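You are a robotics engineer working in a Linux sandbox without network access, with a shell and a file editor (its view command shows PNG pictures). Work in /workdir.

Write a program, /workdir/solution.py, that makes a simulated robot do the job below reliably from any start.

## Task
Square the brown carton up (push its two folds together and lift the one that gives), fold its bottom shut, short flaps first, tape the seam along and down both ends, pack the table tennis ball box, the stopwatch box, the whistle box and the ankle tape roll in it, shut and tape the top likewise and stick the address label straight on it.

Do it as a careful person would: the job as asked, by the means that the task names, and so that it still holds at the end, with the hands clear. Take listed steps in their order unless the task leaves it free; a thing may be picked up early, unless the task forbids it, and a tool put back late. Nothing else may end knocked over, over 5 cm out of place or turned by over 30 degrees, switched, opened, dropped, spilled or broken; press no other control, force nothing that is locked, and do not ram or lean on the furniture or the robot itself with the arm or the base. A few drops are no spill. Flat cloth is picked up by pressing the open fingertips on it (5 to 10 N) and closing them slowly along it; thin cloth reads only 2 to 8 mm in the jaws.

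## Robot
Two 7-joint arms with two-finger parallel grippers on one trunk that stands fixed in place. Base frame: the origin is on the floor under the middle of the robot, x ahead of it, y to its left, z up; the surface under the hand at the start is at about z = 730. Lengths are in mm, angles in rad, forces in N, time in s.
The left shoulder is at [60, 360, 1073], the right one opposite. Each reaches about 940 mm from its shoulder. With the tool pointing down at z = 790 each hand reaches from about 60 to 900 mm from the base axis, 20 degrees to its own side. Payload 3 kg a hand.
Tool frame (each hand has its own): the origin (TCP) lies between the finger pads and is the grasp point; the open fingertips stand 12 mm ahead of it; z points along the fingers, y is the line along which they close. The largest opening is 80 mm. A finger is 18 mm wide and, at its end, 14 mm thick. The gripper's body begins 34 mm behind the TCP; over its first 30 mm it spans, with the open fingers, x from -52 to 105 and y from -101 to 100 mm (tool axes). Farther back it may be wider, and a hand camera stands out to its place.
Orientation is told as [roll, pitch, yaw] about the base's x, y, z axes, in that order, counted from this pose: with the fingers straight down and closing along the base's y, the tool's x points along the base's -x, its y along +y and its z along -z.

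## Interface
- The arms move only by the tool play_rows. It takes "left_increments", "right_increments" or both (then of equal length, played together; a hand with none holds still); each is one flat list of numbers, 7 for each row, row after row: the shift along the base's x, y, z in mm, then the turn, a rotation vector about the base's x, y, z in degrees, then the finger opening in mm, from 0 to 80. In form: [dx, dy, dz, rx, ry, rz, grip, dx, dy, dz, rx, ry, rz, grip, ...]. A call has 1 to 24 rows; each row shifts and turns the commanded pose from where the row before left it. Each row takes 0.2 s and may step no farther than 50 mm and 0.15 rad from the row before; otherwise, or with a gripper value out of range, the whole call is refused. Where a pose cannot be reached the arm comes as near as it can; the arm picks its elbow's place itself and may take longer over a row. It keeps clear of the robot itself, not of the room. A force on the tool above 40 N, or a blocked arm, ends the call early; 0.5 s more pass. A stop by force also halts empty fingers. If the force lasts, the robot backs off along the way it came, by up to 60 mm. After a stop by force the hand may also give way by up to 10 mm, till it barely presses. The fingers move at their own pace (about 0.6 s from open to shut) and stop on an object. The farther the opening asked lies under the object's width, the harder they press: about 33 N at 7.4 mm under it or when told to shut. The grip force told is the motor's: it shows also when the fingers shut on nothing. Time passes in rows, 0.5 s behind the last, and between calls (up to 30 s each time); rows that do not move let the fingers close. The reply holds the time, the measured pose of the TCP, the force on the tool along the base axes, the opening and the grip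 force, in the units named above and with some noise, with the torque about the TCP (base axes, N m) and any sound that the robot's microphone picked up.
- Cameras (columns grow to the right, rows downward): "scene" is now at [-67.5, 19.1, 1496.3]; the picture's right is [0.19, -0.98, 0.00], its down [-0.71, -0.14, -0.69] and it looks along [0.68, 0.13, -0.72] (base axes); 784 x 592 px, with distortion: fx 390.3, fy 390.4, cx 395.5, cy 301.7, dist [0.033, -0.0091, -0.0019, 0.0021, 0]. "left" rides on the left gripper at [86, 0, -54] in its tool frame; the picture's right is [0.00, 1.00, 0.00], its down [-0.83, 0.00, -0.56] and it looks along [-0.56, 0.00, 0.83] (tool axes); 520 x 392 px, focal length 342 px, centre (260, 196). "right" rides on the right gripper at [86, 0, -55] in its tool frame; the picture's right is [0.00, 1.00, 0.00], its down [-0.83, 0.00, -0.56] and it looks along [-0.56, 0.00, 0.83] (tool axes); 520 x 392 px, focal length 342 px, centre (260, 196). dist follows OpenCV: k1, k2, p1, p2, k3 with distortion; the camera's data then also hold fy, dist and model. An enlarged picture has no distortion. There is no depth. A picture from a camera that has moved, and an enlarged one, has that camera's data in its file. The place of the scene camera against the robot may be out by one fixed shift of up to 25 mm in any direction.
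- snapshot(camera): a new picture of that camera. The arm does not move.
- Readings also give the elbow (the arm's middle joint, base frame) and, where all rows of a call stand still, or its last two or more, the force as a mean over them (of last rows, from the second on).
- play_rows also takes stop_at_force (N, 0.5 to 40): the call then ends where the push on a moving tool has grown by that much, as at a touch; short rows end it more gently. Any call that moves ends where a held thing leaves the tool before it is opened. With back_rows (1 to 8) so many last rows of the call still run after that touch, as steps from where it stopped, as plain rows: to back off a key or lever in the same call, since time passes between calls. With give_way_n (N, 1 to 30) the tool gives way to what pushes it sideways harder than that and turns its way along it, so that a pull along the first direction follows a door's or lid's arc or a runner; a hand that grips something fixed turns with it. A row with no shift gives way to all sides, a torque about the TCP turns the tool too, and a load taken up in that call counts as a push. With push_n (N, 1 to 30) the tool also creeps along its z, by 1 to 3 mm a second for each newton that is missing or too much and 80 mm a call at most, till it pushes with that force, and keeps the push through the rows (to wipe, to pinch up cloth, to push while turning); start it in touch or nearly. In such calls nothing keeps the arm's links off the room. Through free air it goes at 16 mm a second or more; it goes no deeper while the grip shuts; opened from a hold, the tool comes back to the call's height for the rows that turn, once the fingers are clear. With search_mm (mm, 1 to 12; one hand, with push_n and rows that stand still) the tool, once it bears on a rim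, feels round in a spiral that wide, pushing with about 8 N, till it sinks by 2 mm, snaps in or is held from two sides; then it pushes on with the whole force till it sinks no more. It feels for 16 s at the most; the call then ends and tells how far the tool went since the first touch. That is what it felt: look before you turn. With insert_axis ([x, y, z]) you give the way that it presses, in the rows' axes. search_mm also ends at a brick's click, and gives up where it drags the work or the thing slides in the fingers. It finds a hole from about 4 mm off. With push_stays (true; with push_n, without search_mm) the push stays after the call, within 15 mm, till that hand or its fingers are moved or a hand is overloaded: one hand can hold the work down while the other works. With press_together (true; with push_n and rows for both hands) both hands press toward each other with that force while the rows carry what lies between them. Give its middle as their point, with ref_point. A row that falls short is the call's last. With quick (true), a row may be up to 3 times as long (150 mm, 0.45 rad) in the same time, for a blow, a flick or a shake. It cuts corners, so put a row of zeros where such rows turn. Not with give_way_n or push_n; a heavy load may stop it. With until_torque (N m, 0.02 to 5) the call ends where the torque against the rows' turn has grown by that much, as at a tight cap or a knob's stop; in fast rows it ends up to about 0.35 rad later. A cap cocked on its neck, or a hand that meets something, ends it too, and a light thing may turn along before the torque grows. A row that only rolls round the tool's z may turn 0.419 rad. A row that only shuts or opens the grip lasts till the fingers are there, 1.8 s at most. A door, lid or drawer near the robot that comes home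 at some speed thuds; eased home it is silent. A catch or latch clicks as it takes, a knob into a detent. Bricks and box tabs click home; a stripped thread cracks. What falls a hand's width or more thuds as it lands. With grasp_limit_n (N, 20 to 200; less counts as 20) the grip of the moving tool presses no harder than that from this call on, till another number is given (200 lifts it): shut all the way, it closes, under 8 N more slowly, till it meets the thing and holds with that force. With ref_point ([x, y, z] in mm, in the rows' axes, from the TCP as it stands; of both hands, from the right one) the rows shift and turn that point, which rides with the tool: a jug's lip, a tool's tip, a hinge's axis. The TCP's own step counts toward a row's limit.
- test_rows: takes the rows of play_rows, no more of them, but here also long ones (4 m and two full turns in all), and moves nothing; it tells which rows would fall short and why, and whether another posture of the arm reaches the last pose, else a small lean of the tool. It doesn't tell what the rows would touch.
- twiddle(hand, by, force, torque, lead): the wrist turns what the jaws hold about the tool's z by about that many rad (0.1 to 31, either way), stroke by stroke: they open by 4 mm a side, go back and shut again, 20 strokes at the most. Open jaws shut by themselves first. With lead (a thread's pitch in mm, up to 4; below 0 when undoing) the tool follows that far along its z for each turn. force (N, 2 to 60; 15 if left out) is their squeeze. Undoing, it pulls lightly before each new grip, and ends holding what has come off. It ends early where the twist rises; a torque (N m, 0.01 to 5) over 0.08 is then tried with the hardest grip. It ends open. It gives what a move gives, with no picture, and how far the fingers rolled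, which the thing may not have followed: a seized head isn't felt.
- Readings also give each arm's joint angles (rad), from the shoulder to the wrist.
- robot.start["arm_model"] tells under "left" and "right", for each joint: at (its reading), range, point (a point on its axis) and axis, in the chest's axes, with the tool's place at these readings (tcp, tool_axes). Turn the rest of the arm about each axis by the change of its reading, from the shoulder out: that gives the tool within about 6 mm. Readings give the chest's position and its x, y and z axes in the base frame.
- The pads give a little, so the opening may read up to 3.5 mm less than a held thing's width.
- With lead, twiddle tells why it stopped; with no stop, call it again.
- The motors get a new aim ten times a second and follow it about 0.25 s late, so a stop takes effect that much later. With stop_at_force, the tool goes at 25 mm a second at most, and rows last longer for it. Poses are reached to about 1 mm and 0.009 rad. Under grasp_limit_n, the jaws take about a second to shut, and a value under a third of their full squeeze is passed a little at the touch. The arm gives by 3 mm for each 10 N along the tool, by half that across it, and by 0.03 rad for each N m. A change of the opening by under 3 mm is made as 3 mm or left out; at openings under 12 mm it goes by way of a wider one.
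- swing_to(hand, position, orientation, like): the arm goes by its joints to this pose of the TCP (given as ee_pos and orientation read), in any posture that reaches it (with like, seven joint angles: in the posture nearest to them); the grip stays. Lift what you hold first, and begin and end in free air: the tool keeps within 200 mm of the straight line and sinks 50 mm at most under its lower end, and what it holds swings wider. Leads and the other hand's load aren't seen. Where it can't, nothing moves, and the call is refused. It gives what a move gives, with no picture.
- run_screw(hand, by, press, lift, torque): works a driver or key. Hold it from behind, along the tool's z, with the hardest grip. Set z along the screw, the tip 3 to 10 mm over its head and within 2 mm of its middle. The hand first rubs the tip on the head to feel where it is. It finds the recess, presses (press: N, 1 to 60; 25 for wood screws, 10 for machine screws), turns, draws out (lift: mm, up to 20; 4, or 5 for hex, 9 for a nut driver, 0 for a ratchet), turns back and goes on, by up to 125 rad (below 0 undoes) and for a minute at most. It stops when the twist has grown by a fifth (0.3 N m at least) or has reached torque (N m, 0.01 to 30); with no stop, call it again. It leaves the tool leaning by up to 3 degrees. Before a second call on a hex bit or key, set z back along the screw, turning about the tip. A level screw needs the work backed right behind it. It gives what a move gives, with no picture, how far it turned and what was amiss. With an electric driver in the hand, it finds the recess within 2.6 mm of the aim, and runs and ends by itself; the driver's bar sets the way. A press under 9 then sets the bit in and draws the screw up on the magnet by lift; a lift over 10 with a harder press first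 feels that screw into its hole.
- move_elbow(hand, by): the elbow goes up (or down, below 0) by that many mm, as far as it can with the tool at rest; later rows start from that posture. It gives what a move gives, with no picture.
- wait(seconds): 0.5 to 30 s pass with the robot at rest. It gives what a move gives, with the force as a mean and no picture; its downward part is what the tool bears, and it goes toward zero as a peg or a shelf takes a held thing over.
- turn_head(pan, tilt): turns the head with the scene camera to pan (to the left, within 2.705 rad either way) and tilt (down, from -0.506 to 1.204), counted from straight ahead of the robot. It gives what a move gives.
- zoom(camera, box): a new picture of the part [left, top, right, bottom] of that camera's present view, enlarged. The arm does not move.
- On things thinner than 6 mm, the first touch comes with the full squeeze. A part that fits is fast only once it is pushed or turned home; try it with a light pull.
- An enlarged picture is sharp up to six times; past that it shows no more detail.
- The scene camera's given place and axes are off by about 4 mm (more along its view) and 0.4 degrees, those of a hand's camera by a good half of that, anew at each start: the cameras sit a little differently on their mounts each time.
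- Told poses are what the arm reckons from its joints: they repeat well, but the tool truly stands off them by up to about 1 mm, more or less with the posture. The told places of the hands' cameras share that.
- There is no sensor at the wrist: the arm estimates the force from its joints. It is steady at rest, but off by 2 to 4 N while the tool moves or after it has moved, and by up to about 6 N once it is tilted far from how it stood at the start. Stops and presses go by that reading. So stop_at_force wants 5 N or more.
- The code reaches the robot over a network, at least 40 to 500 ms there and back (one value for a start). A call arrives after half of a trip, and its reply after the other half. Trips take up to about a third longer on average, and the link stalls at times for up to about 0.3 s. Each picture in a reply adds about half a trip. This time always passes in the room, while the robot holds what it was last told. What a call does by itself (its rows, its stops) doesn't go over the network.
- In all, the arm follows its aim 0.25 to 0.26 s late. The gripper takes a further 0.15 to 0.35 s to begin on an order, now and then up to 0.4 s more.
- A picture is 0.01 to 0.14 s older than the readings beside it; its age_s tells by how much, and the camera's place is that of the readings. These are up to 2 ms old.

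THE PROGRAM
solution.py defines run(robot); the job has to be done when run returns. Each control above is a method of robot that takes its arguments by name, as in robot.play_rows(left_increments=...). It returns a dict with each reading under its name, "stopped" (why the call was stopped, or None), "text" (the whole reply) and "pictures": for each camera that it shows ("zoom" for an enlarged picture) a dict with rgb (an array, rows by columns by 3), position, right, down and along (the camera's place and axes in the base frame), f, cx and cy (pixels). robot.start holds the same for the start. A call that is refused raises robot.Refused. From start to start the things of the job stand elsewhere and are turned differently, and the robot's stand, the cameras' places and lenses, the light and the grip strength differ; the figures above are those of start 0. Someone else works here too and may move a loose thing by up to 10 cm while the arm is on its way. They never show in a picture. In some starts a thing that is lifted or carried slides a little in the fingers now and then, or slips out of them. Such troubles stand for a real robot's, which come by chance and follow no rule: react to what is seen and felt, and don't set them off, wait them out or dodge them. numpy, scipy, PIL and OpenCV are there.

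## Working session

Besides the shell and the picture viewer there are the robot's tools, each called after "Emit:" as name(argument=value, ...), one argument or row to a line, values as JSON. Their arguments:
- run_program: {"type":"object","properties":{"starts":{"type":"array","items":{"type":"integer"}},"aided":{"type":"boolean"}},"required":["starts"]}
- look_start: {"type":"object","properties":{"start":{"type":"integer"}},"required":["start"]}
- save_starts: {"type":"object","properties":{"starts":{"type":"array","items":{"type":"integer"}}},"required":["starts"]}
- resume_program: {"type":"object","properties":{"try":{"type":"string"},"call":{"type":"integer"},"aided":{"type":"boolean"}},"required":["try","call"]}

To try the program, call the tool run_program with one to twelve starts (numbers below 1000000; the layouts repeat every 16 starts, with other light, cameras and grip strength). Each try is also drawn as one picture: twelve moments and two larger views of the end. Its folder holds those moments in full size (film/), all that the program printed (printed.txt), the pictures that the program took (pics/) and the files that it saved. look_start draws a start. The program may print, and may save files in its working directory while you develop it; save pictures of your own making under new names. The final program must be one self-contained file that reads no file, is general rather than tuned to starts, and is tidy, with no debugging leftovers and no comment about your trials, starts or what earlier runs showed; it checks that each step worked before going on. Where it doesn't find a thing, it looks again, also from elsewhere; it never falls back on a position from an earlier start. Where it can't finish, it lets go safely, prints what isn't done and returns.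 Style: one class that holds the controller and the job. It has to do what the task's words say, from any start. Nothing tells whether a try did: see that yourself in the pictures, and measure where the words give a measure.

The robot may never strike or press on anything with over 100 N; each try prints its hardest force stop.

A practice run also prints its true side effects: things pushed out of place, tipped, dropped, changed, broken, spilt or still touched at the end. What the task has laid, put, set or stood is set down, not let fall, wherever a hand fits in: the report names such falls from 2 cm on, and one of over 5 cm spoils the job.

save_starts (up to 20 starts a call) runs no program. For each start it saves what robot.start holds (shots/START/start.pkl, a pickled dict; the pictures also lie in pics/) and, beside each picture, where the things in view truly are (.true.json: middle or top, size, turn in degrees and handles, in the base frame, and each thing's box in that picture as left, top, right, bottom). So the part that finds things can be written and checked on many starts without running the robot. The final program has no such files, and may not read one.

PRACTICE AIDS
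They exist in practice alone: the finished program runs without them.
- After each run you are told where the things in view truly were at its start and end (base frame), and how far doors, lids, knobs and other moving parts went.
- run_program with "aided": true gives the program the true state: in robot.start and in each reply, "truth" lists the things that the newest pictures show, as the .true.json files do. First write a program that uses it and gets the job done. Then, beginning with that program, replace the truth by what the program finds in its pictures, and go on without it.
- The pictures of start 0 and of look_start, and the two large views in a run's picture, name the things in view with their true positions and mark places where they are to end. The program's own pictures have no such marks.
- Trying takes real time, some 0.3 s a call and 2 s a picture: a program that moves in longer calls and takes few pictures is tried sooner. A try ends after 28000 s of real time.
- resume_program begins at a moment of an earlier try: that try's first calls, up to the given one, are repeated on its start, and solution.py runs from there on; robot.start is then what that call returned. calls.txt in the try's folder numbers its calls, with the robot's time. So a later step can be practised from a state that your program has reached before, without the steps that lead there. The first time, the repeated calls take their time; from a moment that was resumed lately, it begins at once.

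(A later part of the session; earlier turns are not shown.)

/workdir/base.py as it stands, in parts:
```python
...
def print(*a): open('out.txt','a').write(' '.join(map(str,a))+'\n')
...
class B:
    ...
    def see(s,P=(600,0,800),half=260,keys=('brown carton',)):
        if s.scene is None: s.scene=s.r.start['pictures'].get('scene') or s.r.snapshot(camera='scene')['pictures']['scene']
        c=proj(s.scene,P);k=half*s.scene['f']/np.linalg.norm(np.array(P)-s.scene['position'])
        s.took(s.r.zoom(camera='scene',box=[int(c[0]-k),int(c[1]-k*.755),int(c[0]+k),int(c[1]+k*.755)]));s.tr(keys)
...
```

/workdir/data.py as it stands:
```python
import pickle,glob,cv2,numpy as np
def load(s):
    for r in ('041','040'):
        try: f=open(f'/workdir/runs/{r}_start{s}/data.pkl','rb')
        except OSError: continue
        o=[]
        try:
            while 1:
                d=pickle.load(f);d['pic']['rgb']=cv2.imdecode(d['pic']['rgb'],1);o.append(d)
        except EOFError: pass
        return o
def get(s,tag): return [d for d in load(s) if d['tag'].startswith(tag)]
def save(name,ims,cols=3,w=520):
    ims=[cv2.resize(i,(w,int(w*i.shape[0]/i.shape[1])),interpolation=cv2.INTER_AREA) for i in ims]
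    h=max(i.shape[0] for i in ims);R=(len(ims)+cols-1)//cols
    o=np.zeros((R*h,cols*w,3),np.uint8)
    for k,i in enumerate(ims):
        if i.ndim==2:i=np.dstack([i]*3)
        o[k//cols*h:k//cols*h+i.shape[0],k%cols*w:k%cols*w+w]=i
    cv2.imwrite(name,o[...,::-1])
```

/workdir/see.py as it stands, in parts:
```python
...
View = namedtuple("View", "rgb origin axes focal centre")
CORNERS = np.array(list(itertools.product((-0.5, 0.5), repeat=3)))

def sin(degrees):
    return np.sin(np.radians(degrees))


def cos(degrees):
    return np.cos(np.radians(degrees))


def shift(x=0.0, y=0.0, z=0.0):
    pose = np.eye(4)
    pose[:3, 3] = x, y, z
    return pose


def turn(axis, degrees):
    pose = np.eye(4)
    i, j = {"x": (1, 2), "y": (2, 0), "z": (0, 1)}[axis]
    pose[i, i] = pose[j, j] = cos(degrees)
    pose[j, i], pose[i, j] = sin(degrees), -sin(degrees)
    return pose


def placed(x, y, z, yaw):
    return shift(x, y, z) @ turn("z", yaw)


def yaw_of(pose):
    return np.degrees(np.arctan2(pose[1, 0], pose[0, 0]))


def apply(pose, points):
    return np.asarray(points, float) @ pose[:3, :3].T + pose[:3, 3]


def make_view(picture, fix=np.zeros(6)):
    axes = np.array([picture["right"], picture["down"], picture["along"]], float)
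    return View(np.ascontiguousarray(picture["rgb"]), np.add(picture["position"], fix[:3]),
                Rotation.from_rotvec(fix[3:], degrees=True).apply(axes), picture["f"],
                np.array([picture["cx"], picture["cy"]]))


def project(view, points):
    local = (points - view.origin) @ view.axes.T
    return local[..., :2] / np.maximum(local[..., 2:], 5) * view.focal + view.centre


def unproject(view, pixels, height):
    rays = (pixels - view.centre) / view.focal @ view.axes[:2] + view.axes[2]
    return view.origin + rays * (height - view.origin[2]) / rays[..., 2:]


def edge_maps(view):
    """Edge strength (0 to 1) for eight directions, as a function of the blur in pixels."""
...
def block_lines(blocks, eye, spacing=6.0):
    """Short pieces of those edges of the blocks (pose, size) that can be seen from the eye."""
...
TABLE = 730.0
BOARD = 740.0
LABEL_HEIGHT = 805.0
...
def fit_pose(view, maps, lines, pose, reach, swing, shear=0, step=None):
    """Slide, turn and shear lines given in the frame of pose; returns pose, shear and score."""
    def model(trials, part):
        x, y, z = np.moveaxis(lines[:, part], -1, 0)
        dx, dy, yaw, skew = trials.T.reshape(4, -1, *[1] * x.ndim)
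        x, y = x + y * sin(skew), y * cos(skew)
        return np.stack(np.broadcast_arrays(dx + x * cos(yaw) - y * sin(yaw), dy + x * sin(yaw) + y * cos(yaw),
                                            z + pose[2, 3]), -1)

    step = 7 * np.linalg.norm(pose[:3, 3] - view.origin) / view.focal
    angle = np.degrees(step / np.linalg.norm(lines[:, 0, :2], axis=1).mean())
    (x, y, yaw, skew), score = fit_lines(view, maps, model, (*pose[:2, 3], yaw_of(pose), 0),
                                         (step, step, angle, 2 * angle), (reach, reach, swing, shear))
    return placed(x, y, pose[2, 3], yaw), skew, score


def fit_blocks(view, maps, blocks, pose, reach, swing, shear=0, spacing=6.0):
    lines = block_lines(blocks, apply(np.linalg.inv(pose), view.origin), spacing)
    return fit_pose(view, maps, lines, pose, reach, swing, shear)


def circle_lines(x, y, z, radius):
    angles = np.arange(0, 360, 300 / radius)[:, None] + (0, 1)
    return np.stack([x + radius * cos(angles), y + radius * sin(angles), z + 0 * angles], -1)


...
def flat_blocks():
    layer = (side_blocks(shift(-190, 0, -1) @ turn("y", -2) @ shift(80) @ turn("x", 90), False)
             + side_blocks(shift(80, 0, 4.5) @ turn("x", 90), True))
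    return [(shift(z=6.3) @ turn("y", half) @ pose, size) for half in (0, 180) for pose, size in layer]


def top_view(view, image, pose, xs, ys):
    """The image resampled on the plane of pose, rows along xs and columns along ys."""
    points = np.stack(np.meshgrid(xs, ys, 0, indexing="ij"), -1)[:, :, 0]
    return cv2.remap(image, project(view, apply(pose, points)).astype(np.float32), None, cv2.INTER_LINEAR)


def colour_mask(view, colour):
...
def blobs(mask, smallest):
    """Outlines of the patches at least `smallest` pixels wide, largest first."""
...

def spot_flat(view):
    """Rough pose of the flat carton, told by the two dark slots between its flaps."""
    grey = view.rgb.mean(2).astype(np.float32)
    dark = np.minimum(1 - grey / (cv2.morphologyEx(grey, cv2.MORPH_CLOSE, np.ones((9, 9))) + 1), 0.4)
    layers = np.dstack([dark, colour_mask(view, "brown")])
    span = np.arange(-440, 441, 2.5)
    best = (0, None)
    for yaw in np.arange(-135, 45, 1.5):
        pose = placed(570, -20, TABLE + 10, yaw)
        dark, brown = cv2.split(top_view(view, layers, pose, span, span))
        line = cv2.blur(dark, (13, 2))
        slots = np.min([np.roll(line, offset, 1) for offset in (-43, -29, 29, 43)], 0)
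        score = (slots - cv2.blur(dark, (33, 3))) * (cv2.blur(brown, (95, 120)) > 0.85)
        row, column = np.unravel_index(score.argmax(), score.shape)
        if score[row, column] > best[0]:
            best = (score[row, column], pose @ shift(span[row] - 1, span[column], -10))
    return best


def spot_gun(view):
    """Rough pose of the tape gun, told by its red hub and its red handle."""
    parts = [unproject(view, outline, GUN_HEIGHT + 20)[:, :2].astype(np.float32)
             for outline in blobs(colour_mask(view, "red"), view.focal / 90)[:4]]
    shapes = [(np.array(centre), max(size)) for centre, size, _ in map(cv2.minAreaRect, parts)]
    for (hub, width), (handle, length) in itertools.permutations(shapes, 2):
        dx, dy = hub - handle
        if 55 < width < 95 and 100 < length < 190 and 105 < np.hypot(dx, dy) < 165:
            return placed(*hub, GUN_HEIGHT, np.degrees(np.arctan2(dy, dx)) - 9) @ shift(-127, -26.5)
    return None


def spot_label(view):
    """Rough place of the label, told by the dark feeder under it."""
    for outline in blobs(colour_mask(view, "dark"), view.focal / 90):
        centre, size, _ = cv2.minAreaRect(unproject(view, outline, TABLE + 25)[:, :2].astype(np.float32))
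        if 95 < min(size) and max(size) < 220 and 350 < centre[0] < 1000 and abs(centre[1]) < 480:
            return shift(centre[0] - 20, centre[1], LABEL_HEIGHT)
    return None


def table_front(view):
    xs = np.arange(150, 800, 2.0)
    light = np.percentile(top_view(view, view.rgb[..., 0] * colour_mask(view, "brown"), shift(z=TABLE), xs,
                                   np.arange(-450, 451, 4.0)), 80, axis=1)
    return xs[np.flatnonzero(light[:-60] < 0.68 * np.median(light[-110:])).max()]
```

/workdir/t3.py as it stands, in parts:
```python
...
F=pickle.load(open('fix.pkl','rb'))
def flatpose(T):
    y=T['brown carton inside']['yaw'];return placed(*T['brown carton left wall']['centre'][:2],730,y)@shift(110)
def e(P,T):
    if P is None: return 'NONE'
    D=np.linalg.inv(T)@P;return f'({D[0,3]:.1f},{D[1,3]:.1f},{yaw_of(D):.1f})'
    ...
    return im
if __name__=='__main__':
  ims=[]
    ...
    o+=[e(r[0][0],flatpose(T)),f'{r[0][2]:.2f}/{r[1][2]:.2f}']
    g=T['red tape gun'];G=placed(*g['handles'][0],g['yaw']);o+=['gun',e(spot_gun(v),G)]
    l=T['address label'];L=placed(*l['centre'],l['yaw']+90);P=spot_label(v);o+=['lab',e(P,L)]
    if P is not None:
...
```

```bash
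cd /workdir && python3 - <<'E'
import re
s=open('see.py').read()
a=s.index('def spot_flat');b=s.index('def spot_gun')
s=s[:a]+'''def spot_flat(view):
    """Pose and score of the flat carton, told by the two dark slots between its flaps."""
    grey = view.rgb.mean(2).astype(np.float32)
    dark = np.minimum(1 - grey / (cv2.morphologyEx(grey, cv2.MORPH_CLOSE, np.ones((9, 9))) + 1), 0.4)
    layers = np.dstack([dark, colour_mask(view, "brown")])
    span = np.arange(-440, 441, 2.5)
    guesses = []
    for yaw in np.arange(-135, 45, 1.5):
        pose = placed(570, -20, TABLE + 10, yaw)
        dark, brown = cv2.split(top_view(view, layers, pose, span, span))
        line = cv2.blur(dark, (13, 2))
        slots = np.min([np.roll(line, offset, 1) for offset in (-43, -29, 29, 43)], 0)
        score = (slots - cv2.blur(dark, (33, 3))) * (cv2.blur(brown, (95, 120)) > 0.88)
        row, column = np.unravel_index(score.argmax(), score.shape)
        guesses.append((score[row, column], pose @ shift(span[row] - 1, span[column], -10)))
    maps = edge_maps(view)
    return max((fit_blocks(view, maps, flat_blocks(), slot @ turn("z", way) @ shift(30), 5, 2)
                for _, slot in sorted(guesses, key=lambda guess: guess[0])[-8:] for way in (0, 180)),
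               key=lambda fit: fit.score)


'''+s[b:]
s=s.replace("- 9) @ shift(-127, -26.5)","- 6.5) @ shift(-135, -23)")
s=s.replace("return placed(x, y, pose[2, 3], yaw), skew, score","return Fit(placed(x, y, pose[2, 3], yaw), skew, score)").replace("CORNERS =",'Fit = namedtuple("Fit", "pose shear score")\nCORNERS =',1)
s=s[:s.index('def spot_label')]+'''def spot_label(view):
    """Rough place of the label: a white patch with the dark feeder showing below it."""
    xs, ys = np.arange(380, 1000, 4.0), np.arange(-440, 441, 4.0)
    picture = top_view(view, view.rgb, shift(z=LABEL_HEIGHT), xs, ys).astype(np.float32)
    contrast = cv2.blur(picture[..., 2], (17, 27))[20:] - 1.5 * cv2.blur(picture[..., 0], (15, 7))[:-20]
    row, column = np.unravel_index(contrast.argmax(), contrast.shape)
    return shift(xs[row + 20], ys[column], LABEL_HEIGHT)


def table_front(view):
    """The x of the table's near edge, where the bright wood begins."""
    xs = np.arange(100, 700, 2.0)
    wood = top_view(view, view.rgb[..., 0] * colour_mask(view, "brown"), shift(z=TABLE), xs, np.arange(-450, 451, 4.0))
    light = np.percentile(wood, 80, axis=1)
    return xs[max(range(30, len(xs) - 5), key=lambda i: light[i:i + 5].mean() - light[i - 30:i - 1].max())]


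def gun_lines(eye):
    return np.concatenate([circle_lines(131, 25.3, 25.7, 54), circle_lines(131, 25.3, 25.7, 36.6),
                           *[circle_lines(237, -36, 27, 12)] * 3, block_lines([(shift(5), (126, 19, 27))], eye)])


Good = namedtuple("Good", "name colour size")
GOODS = (Good("table tennis ball box", "blue", (125, 42, 42)), Good("stopwatch box", "green", (85, 52, 30)),
         Good("whistle box", "yellow", (60, 40, 28)), Good("ankle tape roll", "white", (54, 54, 38)))


def outline_distance(corners, points):
    """Signed distance from points to the convex outline of the corners, positive outside."""
    hull = corners[cv2.convexHull(corners.astype(np.float32), returnPoints=False).ravel()]
    sides = np.roll(hull, -1, 0) - hull
    normals = sides[:, ::-1] * (1, -1) / np.linalg.norm(sides, axis=1, keepdims=True)
    return (points @ normals.T - (hull * normals).sum(1)).max(1)


def fit_box(view, outline, size, floor):
    """Pose of a box that stands on the floor and shows this outline; the score is the part that fits."""
    height, width = view.rgb.shape[:2]
    outline = outline[::max(1, len(outline) // 200)]
    points = outline[((outline > 2) & (outline < (width - 3, height - 3))).all(1)].astype(float)
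    middle = unproject(view, outline.mean(0), floor + size[2] / 2)
    scale = np.linalg.norm(middle - view.origin) / view.focal

    def gaps(trial):
        pose = placed(*trial[:2], middle[2], trial[2])
        return (outline_distance(project(view, apply(pose, CORNERS * size)), points) + 0.5) * scale

    fits = [least_squares(gaps, (*middle[:2], yaw), loss="soft_l1", max_nfev=25) for yaw in (0, 45, 90, 135)]
    best = min((least_squares(gaps, fit.x, loss="cauchy", f_scale=0.7, max_nfev=25) for fit in fits),
               key=lambda fit: fit.cost)
    return Fit(placed(*best.x[:2], middle[2], best.x[2]), 0, np.mean(np.abs(best.fun) < 1.5))
'''
open('see.py','w').write(s)
E
cat > t5.py <<'E'
from t3 import *
def e2(P,T):
    D=np.linalg.inv(T)@P;return f'({D[0,3]:.1f},{D[1,3]:.1f},{(yaw_of(D)+90)%180-90:.1f})'
if __name__=='__main__':
 ims=[]
 for s in range(16,32):
    DD=load(s);D={d['tag']:d for d in DD};T=D['label']['truth'];v=make_view(D['survey']['pic'],F[s]);t=time.time()
    r=spot_flat(v);o=[s,e(r.pose,flatpose(T)),f'{r.score:.2f}']
    g=T['red tape gun'];G=placed(*g['handles'][0],g['yaw']);P=spot_gun(v);o+=['gun']
    for z in (make_view(D['gun']['pic'],F[s]),make_view(D['w gun']['pic'])):
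        r=fit_pose(z,edge_maps(z),gun_lines(apply(np.linalg.inv(P),z.origin)),P,12,4);P=r.pose;o+=[e(P@shift(50),G@shift(50)),round(r.score,2)]
    l=T['address label'];L=placed(*l['centre'],l['yaw']+90);P=spot_label(v);o+=['lab',e(P,L)]
    z=make_view(D['label']['pic'],F[s]);r=fit_blocks(z,edge_maps(z),[(np.eye(4),(114,76,.3))],P,30,40);o+=[e(r[0],L),round(r[2],2)]
    print(*o,'X0',table_front(v),round(time.time()-t,1))
    o=[]
    for gd in GOODS[:3]:
        for d in [D['goods']]+([D['w '+gd.name]] if 'w '+gd.name in D else []):
            z=make_view(d['pic'],F[s]*(d['tag']=='goods'));t_=d['truth'][gd.name];k=z.focal/np.linalg.norm(z.origin-t_['centre'])
            m=cv2.morphologyEx(colour_mask(z,gd.colour),cv2.MORPH_CLOSE,cv2.getStructuringElement(cv2.MORPH_ELLIPSE,(int(9*k)|1,)*2));b=blobs(m,12*k)
            if not b: o+=['NONE'];continue
            r=fit_box(z,b[0],gd.size,740);o+=[e2(r.pose,placed(*t_['centre'],t_['yaw'])),round(r.score,2)]
            if r.score<.7:
                im=z.rgb.copy();cv2.polylines(im,[b[0]],1,(255,0,0));cv2.polylines(im,[cv2.convexHull(project(z,apply(r.pose,CORNERS*gd.size)).round().astype(np.int32))],1,(0,255,255));ims.append(im)
    print('     ',*o)
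 save('v/m.png',ims[:16],4,400)
E
python3 t5.py
```

```text
16 (0.5,2.5,0.2) 0.51 gun (-2.3,-1.2,-0.0) 0.73 (-1.7,-1.0,1.0) 0.32 lab (-0.1,-3.0,-2.0) (0.4,1.0,0.1) 0.85 X0 170.0 2.0
      (0.8,1.9,0.7) 0.86 (1.5,1.1,1.1) 0.63 (1.3,0.6,-0.2) 0.57 (4.2,1.5,0.6) 0.62 (0.5,1.9,0.4) 0.74 (-0.2,0.9,-0.4) 0.8
17 (-0.5,3.6,0.0) 0.50 gun (-0.2,-0.9,0.5) 0.73 (-0.6,0.1,0.5) 0.35 lab (-1.0,-3.0,0.0) (2.3,1.5,-0.1) 0.81 X0 208.0 1.7
      (2.3,-2.0,0.1) 0.99 (-1.1,-2.5,0.0) 0.62 (2.2,-1.8,0.7) 0.65 (-4.1,-2.7,-0.1) 0.52 (2.2,-2.0,0.2) 0.91 (-0.3,-2.5,-0.0) 0.56
18 (0.1,-1.0,-0.3) 0.52 gun (-2.5,-0.3,0.5) 0.73 (-0.4,-0.5,1.6) 0.32 lab (-0.9,-5.0,-22.0) (0.5,-0.4,-0.6) 0.86 X0 408.0 1.8
      (-0.9,-1.3,-0.1) 0.58 (-0.3,-3.0,-0.1) 0.86 (-1.6,-1.0,-0.0) 0.64 (-4.5,-2.1,-1.0) 0.74 (-2.3,-0.5,0.2) 0.62 (-0.5,-2.5,0.0) 0.84
19 (-4.8,2.9,-0.0) 0.50 gun (-0.6,0.6,0.1) 0.73 (-0.2,0.1,-0.1) 0.35 lab (3.8,1.2,18.0) (0.2,1.8,0.5) 0.8 X0 184.0 1.7
      (-2.3,0.7,-0.3) 0.94 (-0.2,-0.9,0.2) 0.71 (-2.2,0.6,-0.1) 0.9 (4.1,-0.9,-0.5) 0.58 (-2.9,0.5,0.1) 0.84 (-0.4,-1.2,-1.4) 0.62
20 (-1.8,1.7,0.6) 0.47 gun (-1.6,-0.3,0.3) 0.73 (4.3,-1.4,1.1) 0.3 lab (-0.9,0.3,-20.0) (-0.4,1.4,-0.2) 0.82 X0 258.0 1.7
      (2.1,1.2,-0.1) 0.59 (-1.4,-4.8,-0.1) 1.0 (3.1,1.7,-0.0) 0.49 (-5.3,-5.2,0.7) 0.75 (2.4,0.0,-2.2) 0.87 (-1.8,-4.5,-0.2) 0.91
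21 (-0.4,3.3,0.2) 0.50 gun (0.1,-0.3,0.5) 0.73 (2.2,0.4,1.2) 0.34 lab (-3.0,-1.0,0.0) (0.2,1.2,0.1) 0.86 X0 410.0 1.7
      (-1.2,0.6,0.3) 0.92 (-57.8,-2.3,-0.5) 0.47 (-0.8,0.5,0.6) 0.75 (4.4,-2.6,-0.3) 0.51 (-1.7,-0.0,-0.1) 0.79 (-1.4,-2.4,-0.4) 0.53
22 (0.5,2.5,0.3) 0.51 gun (0.5,-1.4,0.6) 0.73 (1.9,0.9,1.2) 0.3 lab (1.6,-1.5,20.0) (-0.4,1.3,0.0) 0.81 X0 408.0 1.7
      (-2.1,-0.8,-0.3) 0.99 (1.3,1.6,-0.0) 0.76 (-2.0,-0.5,-0.0) 0.95 (-0.1,12.4,18.7) 0.27 (-2.2,-0.7,-2.1) 0.75 (0.7,1.6,-0.5) 0.56
23 (0.5,2.1,0.3) 0.47 gun (-1.5,0.2,0.4) 0.71 (-2.2,1.6,1.4) 0.34 lab (1.0,-1.0,0.0) (-1.5,0.3,0.4) 0.87 X0 308.0 1.6
      (-0.0,-0.8,-0.6) 0.98 (5.6,-0.4,-0.2) 0.76 (-0.3,-1.5,-0.0) 0.68 (8.5,-0.6,0.3) 0.57 (-0.9,-0.2,-1.5) 0.83 (3.4,-0.5,-1.8) 0.62
24 (2.4,4.7,0.8) 0.49 gun (-0.0,-0.3,0.5) 0.72 (-3.4,1.5,1.3) 0.3 lab (-4.0,-0.1,2.0) (0.2,1.9,0.5) 0.84 X0 172.0 1.6
      (-1.3,1.4,0.9) 0.92 (1.7,1.5,-0.2) 0.6 (-1.7,0.8,1.9) 0.65 (4.6,1.4,-0.3) 0.49 (-2.0,0.8,1.4) 0.83 (0.6,0.9,-0.8) 0.57
25 (1.7,4.0,0.3) 0.51 gun (-0.8,-0.6,0.1) 0.72 (-3.6,0.2,1.0) 0.31 lab (-0.0,-1.0,-1.0) (1.4,1.0,0.4) 0.85 X0 410.0 1.7
      (-1.6,1.4,0.6) 0.97 (0.7,3.7,0.0) 0.66 (-0.4,1.3,0.4) 0.7 (5.8,4.1,-0.0) 0.49 (-1.4,2.4,3.5) 0.79 (1.1,3.9,-0.4) 0.59
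26 (-2.5,4.6,0.5) 0.46 gun (-0.0,0.3,0.5) 0.74 (-5.0,1.2,1.8) 0.29 lab (-2.1,-2.4,-22.0) (2.4,0.6,0.4) 0.81 X0 198.0 1.7
      (2.6,2.7,0.9) 0.86 (1.4,-0.5,-0.2) 0.99 (2.0,3.6,4.0) 0.53 (1.9,-0.3,-0.4) 0.73 (1.9,2.9,2.6) 0.79 (1.3,0.0,-0.4) 0.99
27 (-0.3,2.9,0.4) 0.50 gun (-0.8,-0.2,-0.1) 0.74 (-2.2,0.4,0.7) 0.36 lab (1.2,-0.7,17.0) (0.2,2.1,0.1) 0.79 X0 358.0 1.8
      (-2.2,-0.0,0.2) 0.98 (4.1,1.4,0.5) 0.74 (-3.0,-0.3,1.1) 0.88 (8.8,0.2,-1.7) 0.59 (-3.4,-0.5,0.8) 0.97 (2.9,1.1,-0.1) 0.63
28 (-1.7,5.0,0.5) 0.50 gun (1.4,0.5,1.0) 0.74 (4.1,1.8,1.6) 0.3 lab (1.6,4.2,6.0) (2.1,1.5,0.0) 0.81 X0 512.0 1.8
      (-2.1,3.1,0.5) 0.97 (-1.5,0.9,0.0) 0.75 (-1.5,2.7,0.3) 0.81 (-2.4,2.6,0.6) 0.8
29 (-1.6,2.9,-0.2) 0.48 gun (1.4,-0.9,0.3) 0.73 (3.8,3.3,-0.3) 0.28 lab (2.7,1.7,14.0) (2.2,1.3,-0.3) 0.8 X0 410.0 1.8
      (-0.7,2.7,0.6) 0.9 (3.9,-1.7,0.2) 0.71 (-0.9,2.9,1.0) 0.79 (7.1,-0.6,-0.4) 0.59 (-1.5,2.8,1.6) 0.84 (2.7,-0.6,0.0) 0.64
30 (-0.5,4.7,0.4) 0.47 gun (0.8,-0.8,0.8) 0.73 (-3.0,1.9,1.7) 0.31 lab (0.5,-1.3,-24.0) (2.1,-0.1,-0.4) 0.83 X0 418.0 1.7
      (-1.0,-1.7,0.4) 0.63 (-0.0,-0.9,0.7) 0.82 (-1.0,-1.4,0.9) 0.7 (-1.2,-0.4,0.7) 0.9 (-2.1,-1.9,2.9) 0.77 (-1.6,-0.2,0.7) 0.76
31 (0.6,2.6,0.2) 0.52 gun (1.3,-0.9,0.6) 0.72 (0.3,0.1,1.1) 0.33 lab (-0.8,-2.9,-15.0) (-0.5,0.4,0.2) 0.84 X0 258.0 1.7
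      (0.4,-0.6,-0.3) 0.98 (1.6,0.8,-0.2) 0.82 (-0.3,3.4,0.7) 0.57 (5.7,0.7,-1.5) 0.57 (0.4,-0.3,-1.4) 0.76 (1.3,0.8,-0.9) 0.6
```

View /workdir/v/m.png

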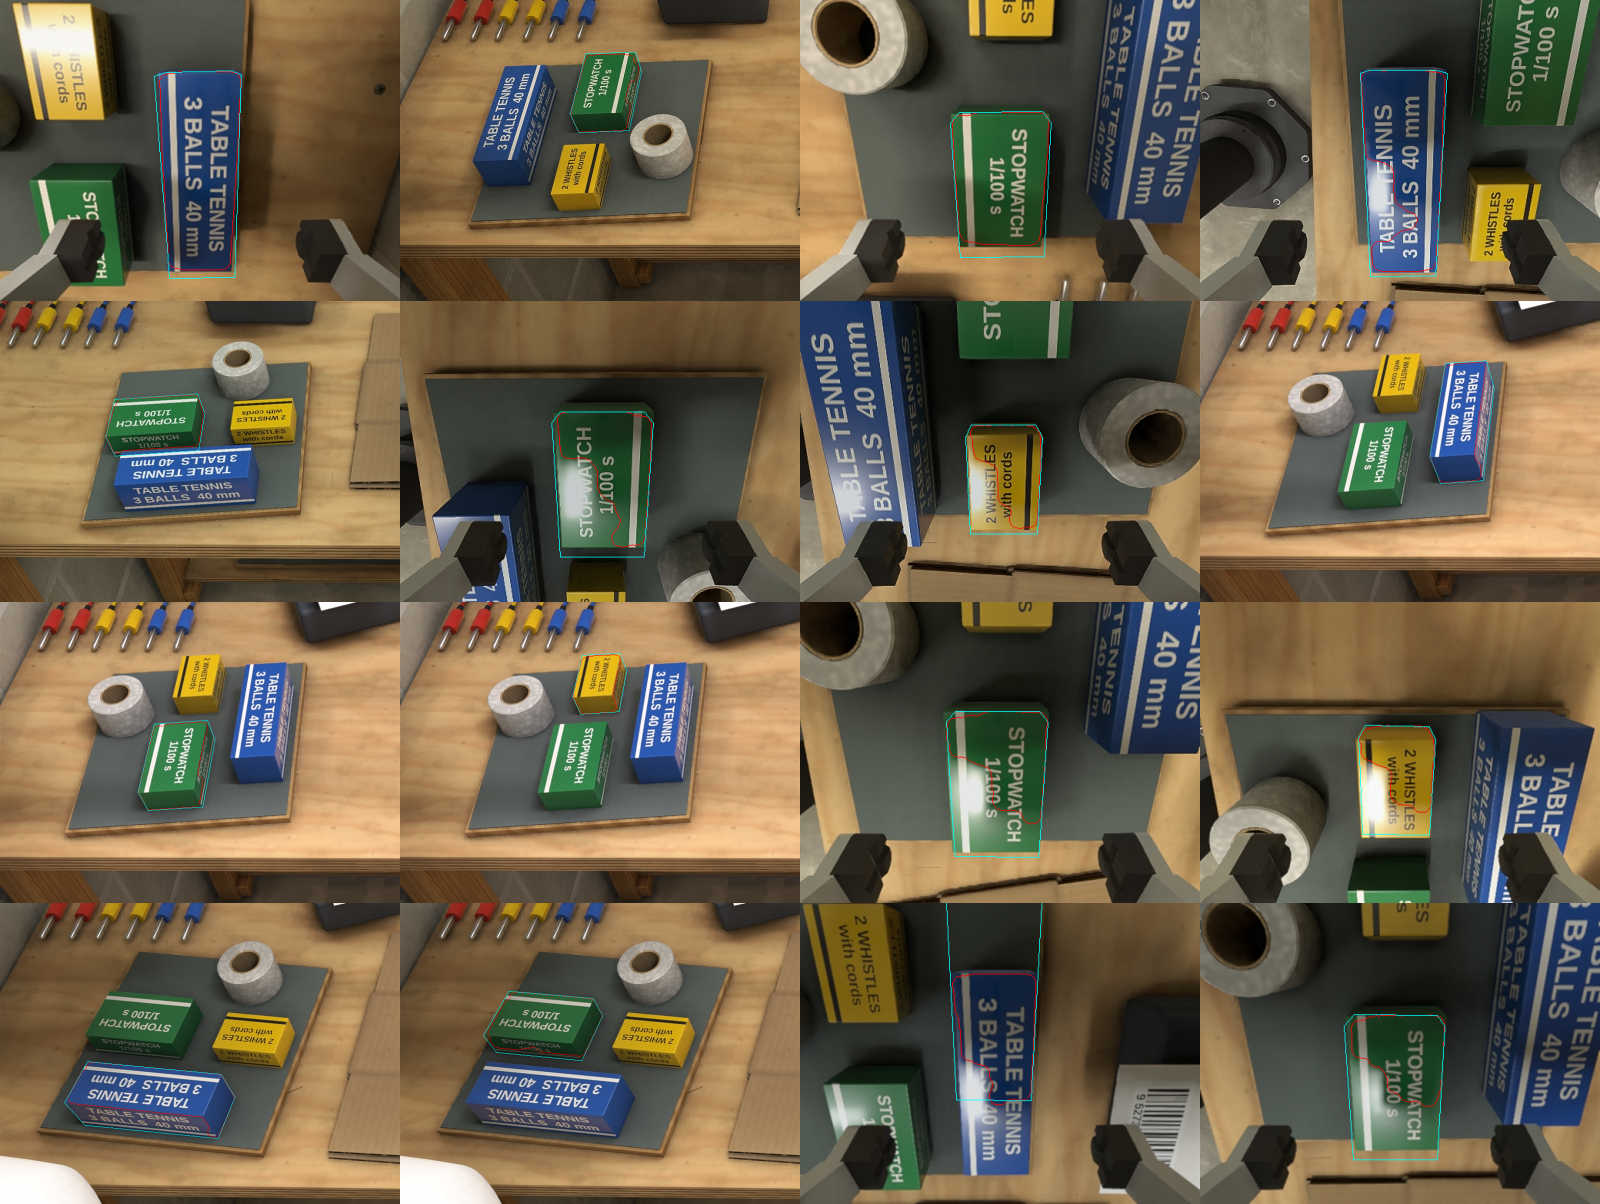

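```bash
cd /workdir && grep -h -E "HELD|MOVED|!" runs/04[01]_*/out.txt | cut -c1-150 | awk '/HELD/{ if ($0 ~ /\[ ?-?[0-2]\. +-?[0-2]\. +(1[89]|2[01])\.\] [0-2] /) next} {print}' | head -50
python3 - <<'E'
s=open('/workdir/see.py').read()
s=s.replace('np.array([picture["cx"], picture["cy"]]))','np.array([picture["cx"], picture["cy"]]) - 0.5)')
s=s.replace("    return xs[max(range(30, len(xs) - 5), key=lambda i: light[i:i + 5].mean() - light[i - 30:i - 1].max())]","    return xs[np.argmax(light > 0.77 * np.percentile(light, 92))]")
s=s[:s.index('def outline_distance')]+'''def good_lines(good, size, eye):
    if good.colour != "white":
        return block_lines([(np.eye(4), size)], eye, 4)
    foot = circle_lines(0, 0, -19, 27)
    return np.concatenate([circle_lines(0, 0, 19, 27), circle_lines(0, 0, 19, 14.5), foot[foot[:, 0, :2] @ eye[:2] > 27 ** 2]])


def spot_good(view, good):
    """Rough places of the patches that look like the good, likeliest first."""
    if good.colour != "white":
        scale = view.focal / np.linalg.norm(unproject(view, np.array(view.rgb.shape[1::-1]) / 2, BOARD) - view.origin)
        mask = cv2.morphologyEx(colour_mask(view, good.colour), cv2.MORPH_CLOSE, np.ones((int(7 * scale) | 1,) * 2))
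        return [unproject(view, outline.mean(0), BOARD + good.size[2] / 2) for outline in blobs(mask, 20 * scale)[:2]]
    xs, ys = np.arange(200, 950, 2.0), np.arange(-550, 650, 2.0)
    white = np.log(top_view(view, view.rgb.min(2), shift(z=BOARD + good.size[2]), xs, ys) + np.float32(20))
    ring = np.min([np.roll(white, (round(10 * cos(a)), round(10 * sin(a))), (0, 1)) for a in range(0, 360, 30)], 0)
    contrast = ring - cv2.dilate(white, np.ones((7, 7))) + 0.5 * ring
    row, column = np.unravel_index(contrast.argmax(), contrast.shape)
    return [np.array([xs[row], ys[column], BOARD + good.size[2] / 2])]
'''
open('/workdir/see.py','w').write(s)
E
python3 cal2.py >/dev/null; python3 cal3.py | grep -v '^[123]'
cat > t6.py <<'E'
from t5 import *
def fg(z,m,gd,P,reach,swing): return fit_pose(z,m,good_lines(gd,gd.size,apply(np.linalg.inv(P),z.origin)),P,reach,swing*(gd.colour!='white'))
for s in range(16,32):
    DD=load(s);D={d['tag']:d for d in DD};v=make_view(D['survey']['pic'],F[s]);t=time.time();o=[s,table_front(v)]
    d=D['goods'];z=make_view(d['pic'],F[s]);m=edge_maps(z)
    for gd in GOODS:
        t_=d['truth'][gd.name];T=placed(*t_['centre'],t_['yaw']*(gd.colour!='white'));c=spot_good(v,gd)
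        if not c or np.linalg.norm(c[0]-t_['centre'])>9: o+=['SPOT',c and (c[0]-t_['centre']).round()]
        if not c: continue
        r=max((fg(z,m,gd,placed(*c[0],y),12,15) for y in range(0,180,30)),key=lambda f:f.score);r=fg(z,m,gd,r.pose,2,2)
        o+=['|',e2(r.pose,T),f'{r.score:.2f}']
        if 'w '+gd.name in D:
            w=D['w '+gd.name];t_=w['truth'][gd.name];T=placed(*t_['centre'],t_['yaw']);w=make_view(w['pic']);r=fg(w,edge_maps(w),gd,T,40,6);o+=[e2(r.pose,T),f'{r.score:.2f}']
    print(*o,round(time.time()-t,1))
E
python3 t6.py
```

```text
MOVED gun 35.6 blue plug [713. 436. 737.] [713. 404. 737.] 90.0 90
HELD table tennis ball box [0. 0. 5.] 3 40.0
MOVED stopwatch box 56.6 blue plug [713. 404. 737.] [713. 436. 737.] 90.0 90
HELD ankle tape roll [ 0.  0. 16.] 0 52.0
MOVED table tennis ball box 38.7 table tennis ball box [514. 314. 761.] [526. 287. 761.] 95.0 0
MOVED table tennis ball box 38.7 yellow plug [763. 514. 737.] [763. 546. 737.] 90.0 90
MOVED table tennis ball box 39.7 yellow plug [763. 546. 737.] [763. 514. 737.] 90.0 90
MOVED stopwatch box 53.8 yellow plug [763. 514. 737.] [763. 546. 737.] 90.0 90
MOVED whistle box 67.4 table tennis ball box [526. 287. 761.] [526. 282. 761.] 95.0 0
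MOVED whistle box 67.4 yellow plug [763. 546. 737.] [763. 514. 737.] 90.0 90
   ! stopped in row 3 (left hand): the force on the tool passed its limit at 57 N (the readings are from after the stop); the commanded pose is now th
MOVED table tennis ball box 43.7 yellow plug [713. 464. 737.] [713. 496. 737.] 90.0 90
   ! stopped in row 4 (left hand): the held thing left the tool; the commanded pose is now the measured one
HELD whistle box [ 0.  2. 16.] 1 38.9
MOVED ankle tape roll 90.4 blue plug [713. 436. 737.] [713. 404. 737.] 90.0 90
MOVED end 108.3 blue plug [713. 404. 737.] [713. 436. 737.] 90.0 90
MOVED table tennis ball box 42.8 table tennis ball box [614. 326. 761.] [605. 367. 761.] -86.0 0
   ! stopped in row 3 (left hand): the force on the tool passed its limit at 44 N (the readings are from after the stop); the commanded pose is now th
MOVED carton 26.6 blue plug [713. 436. 737.] [713. 404. 737.] 90.0 90
MOVED gun 33.1 blue plug [713. 404. 737.] [713. 436. 737.] 90.0 90
HELD stopwatch box [-1.  0. 15.] 0 50.8
MOVED end 98.9 blue plug [713. 436. 737.] [713. 404. 737.] 90.0 90
MOVED gun 30.3 blue plug [613. 486. 737.] [613. 454. 737.] 90.0 90
MOVED table tennis ball box 35.9 blue plug [613. 454. 737.] [613. 486. 737.] 90.0 90
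MOVED whistle box 62.6 yellow plug [613. 514. 737.] [613. 546. 737.] 90.0 90
HELD ankle tape roll [ 1.  0. 22.] 0 53.4
   ! stopped in row 5 (left hand): the force on the tool changed by as much as was asked; the commanded pose now lies on the row's line, as far along 
HELD table tennis ball box [-1.  1. 16.] 1 41.0
HELD table tennis ball box [ 0.  0. 17.] 1 41.2
   ! stopped in row 3 (left hand): the force on the tool changed by as much as was asked; the commanded pose now lies on the row's line, as far along 
   ! stopped in row 3 (left hand): the force on the tool passed its limit at 67 N (the readings are from after the stop); the commanded pose is now th
HELD table tennis ball box [-1.  2. 16.] 1 39.1
   ! stopped in row 4 (left hand): the force on the tool changed by as much as was asked; the commanded pose now lies on the row's line, as far along 
HELD whistle box [-23. -11.   0.] 0 0.0
MOVED ankle tape roll 91.5 whistle box [650. 404. 754.] [627. 393. 754.] -178.0 0
   ! stopped in row 5 (left hand): the force on the tool changed by as much as was asked; the commanded pose now lies on the row's line, as far along 
   ! heard: thud | stopped in row 22 (left hand): the held thing left the tool; the commanded pose is now the measured one
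MOVED lost 70.4 stopwatch box [385. 243. 755.] [386. 250. 755.] -90.0 0
[-41.33455163  -0.14061083 -63.92834957]
mean [ 0.15  0.76 -0.01  0.63 -0.02  0.95] sd [1.02 0.59 1.06 1.07 1.8  0.68]
mean [ 0.37  0.98 -0.06  0.96 -0.51  0.79] sd [1.1  0.62 1.1  1.09 1.8  0.67]
mean [0.21 0.86 0.13 0.83 0.02 1.51] sd [1.8  1.81 1.5  1.54 2.25 1.54]
16 406.0 | (0.2,1.6,-0.2) 0.71 (0.7,1.2,-0.2) 0.60 | (0.2,0.5,-0.4) 0.67 (-0.2,0.5,-0.2) 0.52 | (-0.2,1.4,-0.3) 0.77 (-0.8,0.7,-0.3) 0.73 | (-0.9,0.4,-60.0) 0.74 (-0.3,0.9,0.0) 0.53 0.5
17 456.0 SPOT [11.  7.  0.] | (1.9,-1.4,-0.2) 0.72 (0.6,2.5,0.7) 0.59 | (1.9,-1.4,0.1) 0.72 (1.6,-3.6,0.3) 0.60 | (1.4,-1.1,-0.1) 0.77 (0.9,-2.9,0.2) 0.72 | (1.2,0.8,-30.0) 0.73 0.4
18 406.0 | (-0.2,-1.4,-0.0) 0.70 (0.2,-2.7,-0.1) 0.68 | (-0.6,-1.3,-0.0) 0.65 (-0.0,-2.7,0.0) 0.57 | (-0.7,-0.5,-0.0) 0.70 (0.3,-2.2,0.0) 0.74 | (1.0,0.6,0.0) 0.71 (-2.4,-1.8,0.0) 0.67 0.5
19 408.0 | (-1.9,0.2,-0.3) 0.75 (-1.9,-1.2,-0.2) 0.68 | (-1.7,-0.1,-0.3) 0.70 (-1.5,-1.1,-0.5) 0.56 | (-2.1,-0.1,-0.9) 0.70 (0.9,-1.5,-0.4) 0.71 | (-0.7,1.2,0.0) 0.73 0.4
20 256.0 | (1.7,1.3,-0.4) 0.70 (0.6,-4.9,-0.2) 0.65 | (2.2,1.2,-0.4) 0.69 (19.4,-5.7,-0.0) 0.52 | (1.7,1.3,-0.6) 0.78 (-0.1,-4.2,-0.3) 0.66 | (-1.0,1.8,0.0) 0.68 (4.4,-3.8,0.0) 0.62 0.5
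21 408.0 | (-0.9,-0.1,0.2) 0.76 (-1.7,-1.6,0.4) 0.69 | (-0.7,-0.4,0.2) 0.69 (-1.2,-1.5,0.5) 0.56 | (-0.9,-0.6,-0.3) 0.68 (-1.0,-1.5,0.3) 0.79 | (-0.7,0.8,30.0) 0.74 (0.1,-2.2,0.0) 0.72 0.4
22 406.0 | (-1.7,-1.0,0.1) 0.75 (-0.5,2.0,0.0) 0.75 | (-1.2,-1.3,0.2) 0.70 (0.6,1.7,-0.3) 0.62 | (-1.5,-1.6,0.0) 0.72 (0.6,1.6,-0.3) 0.82 | (-1.6,1.2,60.0) 0.71 (-1.4,1.5,0.0) 0.70 0.5
23 306.0 | (0.2,-0.8,-0.1) 0.74 (3.2,0.5,0.5) 0.78 | (0.2,-1.7,-0.1) 0.69 (2.9,-0.4,0.5) 0.67 | (-0.1,-1.0,-0.7) 0.71 (3.1,0.5,0.2) 0.83 | (-1.5,-0.1,0.0) 0.75 (0.9,1.3,0.0) 0.73 0.5
24 406.0 SPOT [10.  4.  0.] | (-0.8,1.0,0.3) 0.72 (-0.0,2.3,-0.1) 0.75 SPOT [20.  7.  0.] | (-1.5,5.4,0.4) 0.65 (-0.4,2.2,-0.2) 0.65 | (-1.2,0.1,0.2) 0.68 (-0.3,1.4,-0.3) 0.80 | (0.1,1.1,-90.0) 0.74 (-1.6,0.7,0.0) 0.70 0.5
25 408.0 | (-1.1,0.9,0.0) 0.74 (-0.9,4.3,0.1) 0.79 | (-0.4,0.8,0.1) 0.68 (0.1,4.5,0.0) 0.70 | (-0.6,0.8,-0.5) 0.70 (0.3,4.3,0.0) 0.85 | (1.0,0.6,30.0) 0.75 (-3.4,2.9,0.0) 0.72 0.5
26 458.0 | (1.7,2.5,-0.2) 0.73 (0.7,-0.1,-0.2) 0.74 | (1.0,1.9,-0.2) 0.68 (0.1,-0.2,-0.5) 0.71 | (1.1,2.0,-0.0) 0.78 (1.0,0.1,0.0) 0.83 | (0.4,1.4,-90.0) 0.74 (-0.4,-0.2,0.0) 0.66 0.5
27 356.0 | (-1.8,-0.4,0.5) 0.76 (1.1,1.5,0.4) 0.63 | (-2.1,-1.3,0.5) 0.71 (1.5,1.1,-0.2) 0.51 | (-2.6,-1.3,0.5) 0.73 (2.0,1.1,0.4) 0.66 | (-1.1,2.0,-30.0) 0.75 (1.1,3.1,0.0) 0.58 0.5
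28 508.0 SPOT [9. 4. 0.] | (-1.6,2.3,0.0) 0.76 (-2.9,1.3,0.1) 0.73 | (-1.2,1.8,0.2) 0.69 | (-1.7,2.0,-0.3) 0.66 | (1.5,1.4,60.0) 0.74 0.4
29 408.0 SPOT [8. 5. 0.] | (-0.5,2.2,0.2) 0.75 (1.1,-1.5,0.4) 0.70 | (-0.5,2.0,0.4) 0.69 (1.3,-0.7,0.3) 0.57 | (-0.8,1.9,0.2) 0.70 (2.9,-0.8,0.4) 0.71 | (0.9,0.7,-90.0) 0.75 (3.1,0.4,0.0) 0.60 0.5
30 458.0 | (-0.6,-1.3,0.4) 0.68 (0.7,-0.8,0.4) 0.64 | (-0.4,-1.4,0.3) 0.66 (0.2,-1.0,0.5) 0.46 | (-1.1,-1.0,0.6) 0.71 (-0.6,-0.6,0.4) 0.67 | (0.4,1.1,-30.0) 0.69 (-1.1,-0.1,0.0) 0.59 0.5
31 256.0 | (0.8,-1.0,0.2) 0.73 (-0.5,1.0,0.0) 0.71 SPOT [14.  2.  0.] | (1.1,-0.9,0.2) 0.68 (0.2,1.2,-0.3) 0.65 | (1.2,-1.2,0.3) 0.73 (0.5,1.0,-0.3) 0.83 | (-1.4,-0.5,-30.0) 0.73 (-1.9,0.3,0.0) 0.72 0.5
```

```bash
cd /workdir && for r in 032_start1 033_start1 017_start1; do echo "#### $r"; sed -n '/^def main/,$p' runs/$r/solution.py; done; diff <(sed -n '/^def pack/,/^def [a-z]*(b/p' runs/032_start1/solution.py) <(sed -n '/^def pack/,/^def tape/p' base.py); grep -v "^   T" runs/032_start1/out.txt | cut -c1-150 | head -40; cat runs/041_start28/out.txt | cut -c1-330 | head; python3 - <<'E'
from data import *
import json
im=cv2.imread('/workdir/start0/pics/000_scene.png')
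import glob
print(glob.glob('/workdir/v/*'))
d=get(20,'survey')[0]['pic']['rgb'];save('v/m.png',[cv2.resize(d[15:225,220:510],None,fx=3,fy=3,interpolation=cv2.INTER_CUBIC)],1,870)
E
```

```text
#### 032_start1
def main(b):
    pack(b,'table tennis ball box',20,779,(0,0,778))
    pack(b,'stopwatch box',-9,778,(24,6,772))
    pack(b,'whistle box',3,772)
    pack(b,'ankle tape roll',0,799)
    home(b,'left');b.see()
#### 033_start1
def main(b):
    turn(b,(580,-20));shut(b);longs(b);tape(b)
    b.see((800,295,800),110,keys=('label',))
    b.go(left=campose(V(770,295,800),V(1,0,-.35),V(0,-1,0),220));b.snap('left');print(b.T['address label'],b.T['label feeder']);home(b,'left')
#### 017_start1
19c19
< def main(b):
---
> def tape(b):
L [514. 314. 779.] e [-0.4  0.5  1.9] 0.2 F [-0.8, -2.6, 0.6] w 38.9 ey 339 [ 0.1  0.4  0.   2.4 -0.7  0.5 -0.7]
L [589. -27. 805.] e [ 2.9 -3.  12.6] 3.2 F [-4.3, 1.9, 19.6] w 38.9
   ! the left wrist leant on something, up to 11 N
L [563. -34. 779.] e [-0.5  0.5  1.7] 0.5 F [0.0, -4.5, 2.5] w 38.9
L [577. -30. 804.] e [0.1 1.2 2. ] 0.2 F [0.2, -3.3, 0.9] w 49.8
L [589. -27. 778.] e [-0.2  0.4  1.9] 0.5 F [-0.5, -1.1, 4.1] w 0.0
L [586. -28. 778.] e [0.2 0.7 1.8] 0.6 F [-1.2, 0.9, 3.1] w 80.1
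L [590. 366. 767.] e [-0.1  0.4  0.9] 0.2 F [-0.4, -1.8, 1.6] w 50.7 ey 355 [ 0.   0.5 -0.   2.2 -0.6  0.5 -0.9]
L [594. -30. 805.] e [0.1 1.3 1.6] 0.4 F [0.9, -2.9, 1.9] w 50.7
L [607. -28. 778.] e [0.3 0.8 2.6] 0.5 F [-3.5, -1.1, 3.1] w 50.7
   ! the left wrist leant on something, up to 7 N
   ! the left wrist leant on something, up to 7 N
L [599. -29. 803.] e [-0.3  1.2  1.8] 0.3 F [-1.8, -1.2, -1.0] w 60.5
   ! the left wrist leant on something, up to 4 N
L [566. -36. 772.] e [0.7 0.8 2.1] 0.7 F [-0.7, -2.3, 4.6] w 0.0
L [589. -31. 772.] e [0.1 0.2 1.1] 0.2 F [-0.4, -2.7, 0.2] w 80.1
L [595. 256. 765.] e [0.3 1.4 1.5] 0.4 F [0.9, -2.1, 2.6] w 38.6 ey 321 [ 0.1  0.6  0.1  2.1 -0.6  0.6 -0.7]
L [589. -34. 805.] e [0.4 1.3 1.5] 0.5 F [-1.3, -1.2, 3.5] w 38.6
   ! the left wrist leant on something, up to 14 N
L [585. -34. 772.] e [ 1.  -2.   4.4] 1.2 F [-1.6, 0.9, 1.7] w 38.6
   ! the left wrist leant on something, up to 16 N
L [585. -34. 772.] e [ 1.8 -1.4  5.3] 0.8 F [-1.6, -2.9, 1.0] w 48.7 ey 209 [ 0.5  0.9  0.3  1.5 -0.5  1.1 -0.6]
   ! the left wrist leant on something, up to 14 N
L [587. -34. 797.] e [1.1 1.9 1.4] 0.4 F [0.3, -1.9, -1.4] w 48.7
L [666. 293. 775.] e [-0.3  1.3  0.7] 0.4 F [-1.3, 0.1, 1.8] w 52.1 ey 332 [ 0.1  0.8  0.1  1.7 -0.3  0.9 -0.4]
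L [588. -37. 809.] e [ 1.7 -2.   9.1] 2.3 F [-2.1, -1.4, 15.0] w 52.1
L [588. -37. 799.] e [ 2.9 -4.5 16.6] 4.4 F [-5.1, 0.2, 28.2] w 52.1
L [588. -37. 799.] e [ 2.9 -4.3 16.3] 4.6 F [-4.1, 0.3, 28.8] w 61.9 ey 217 [ 0.4  0.8  0.3  1.6 -0.5  1.  -0.5]
L [588. -37. 824.] e [0.2 1.3 0.4] 0.4 F [-1.3, -3.5, -2.5] w 61.9
   T 4.9 
   T 4.9 
   T 4.9 
   T 4.9 
   T 4.9 
   T 12.6 
   T 12.6 
   T 16.2 
   T 16.2 
   ! stopped in row 3 (left hand): the force on the tool changed by as much as was asked; the commanded pose now lies on the row's line, as far along as the tool got
['/workdir/v/starts1.png', '/workdir/v/starts2.png', '/workdir/v/m2.png', '/workdir/v/starts0.png', '/workdir/v/tops.png', '/workdir/v/starts3.png', '/workdir/v/m.png']
```

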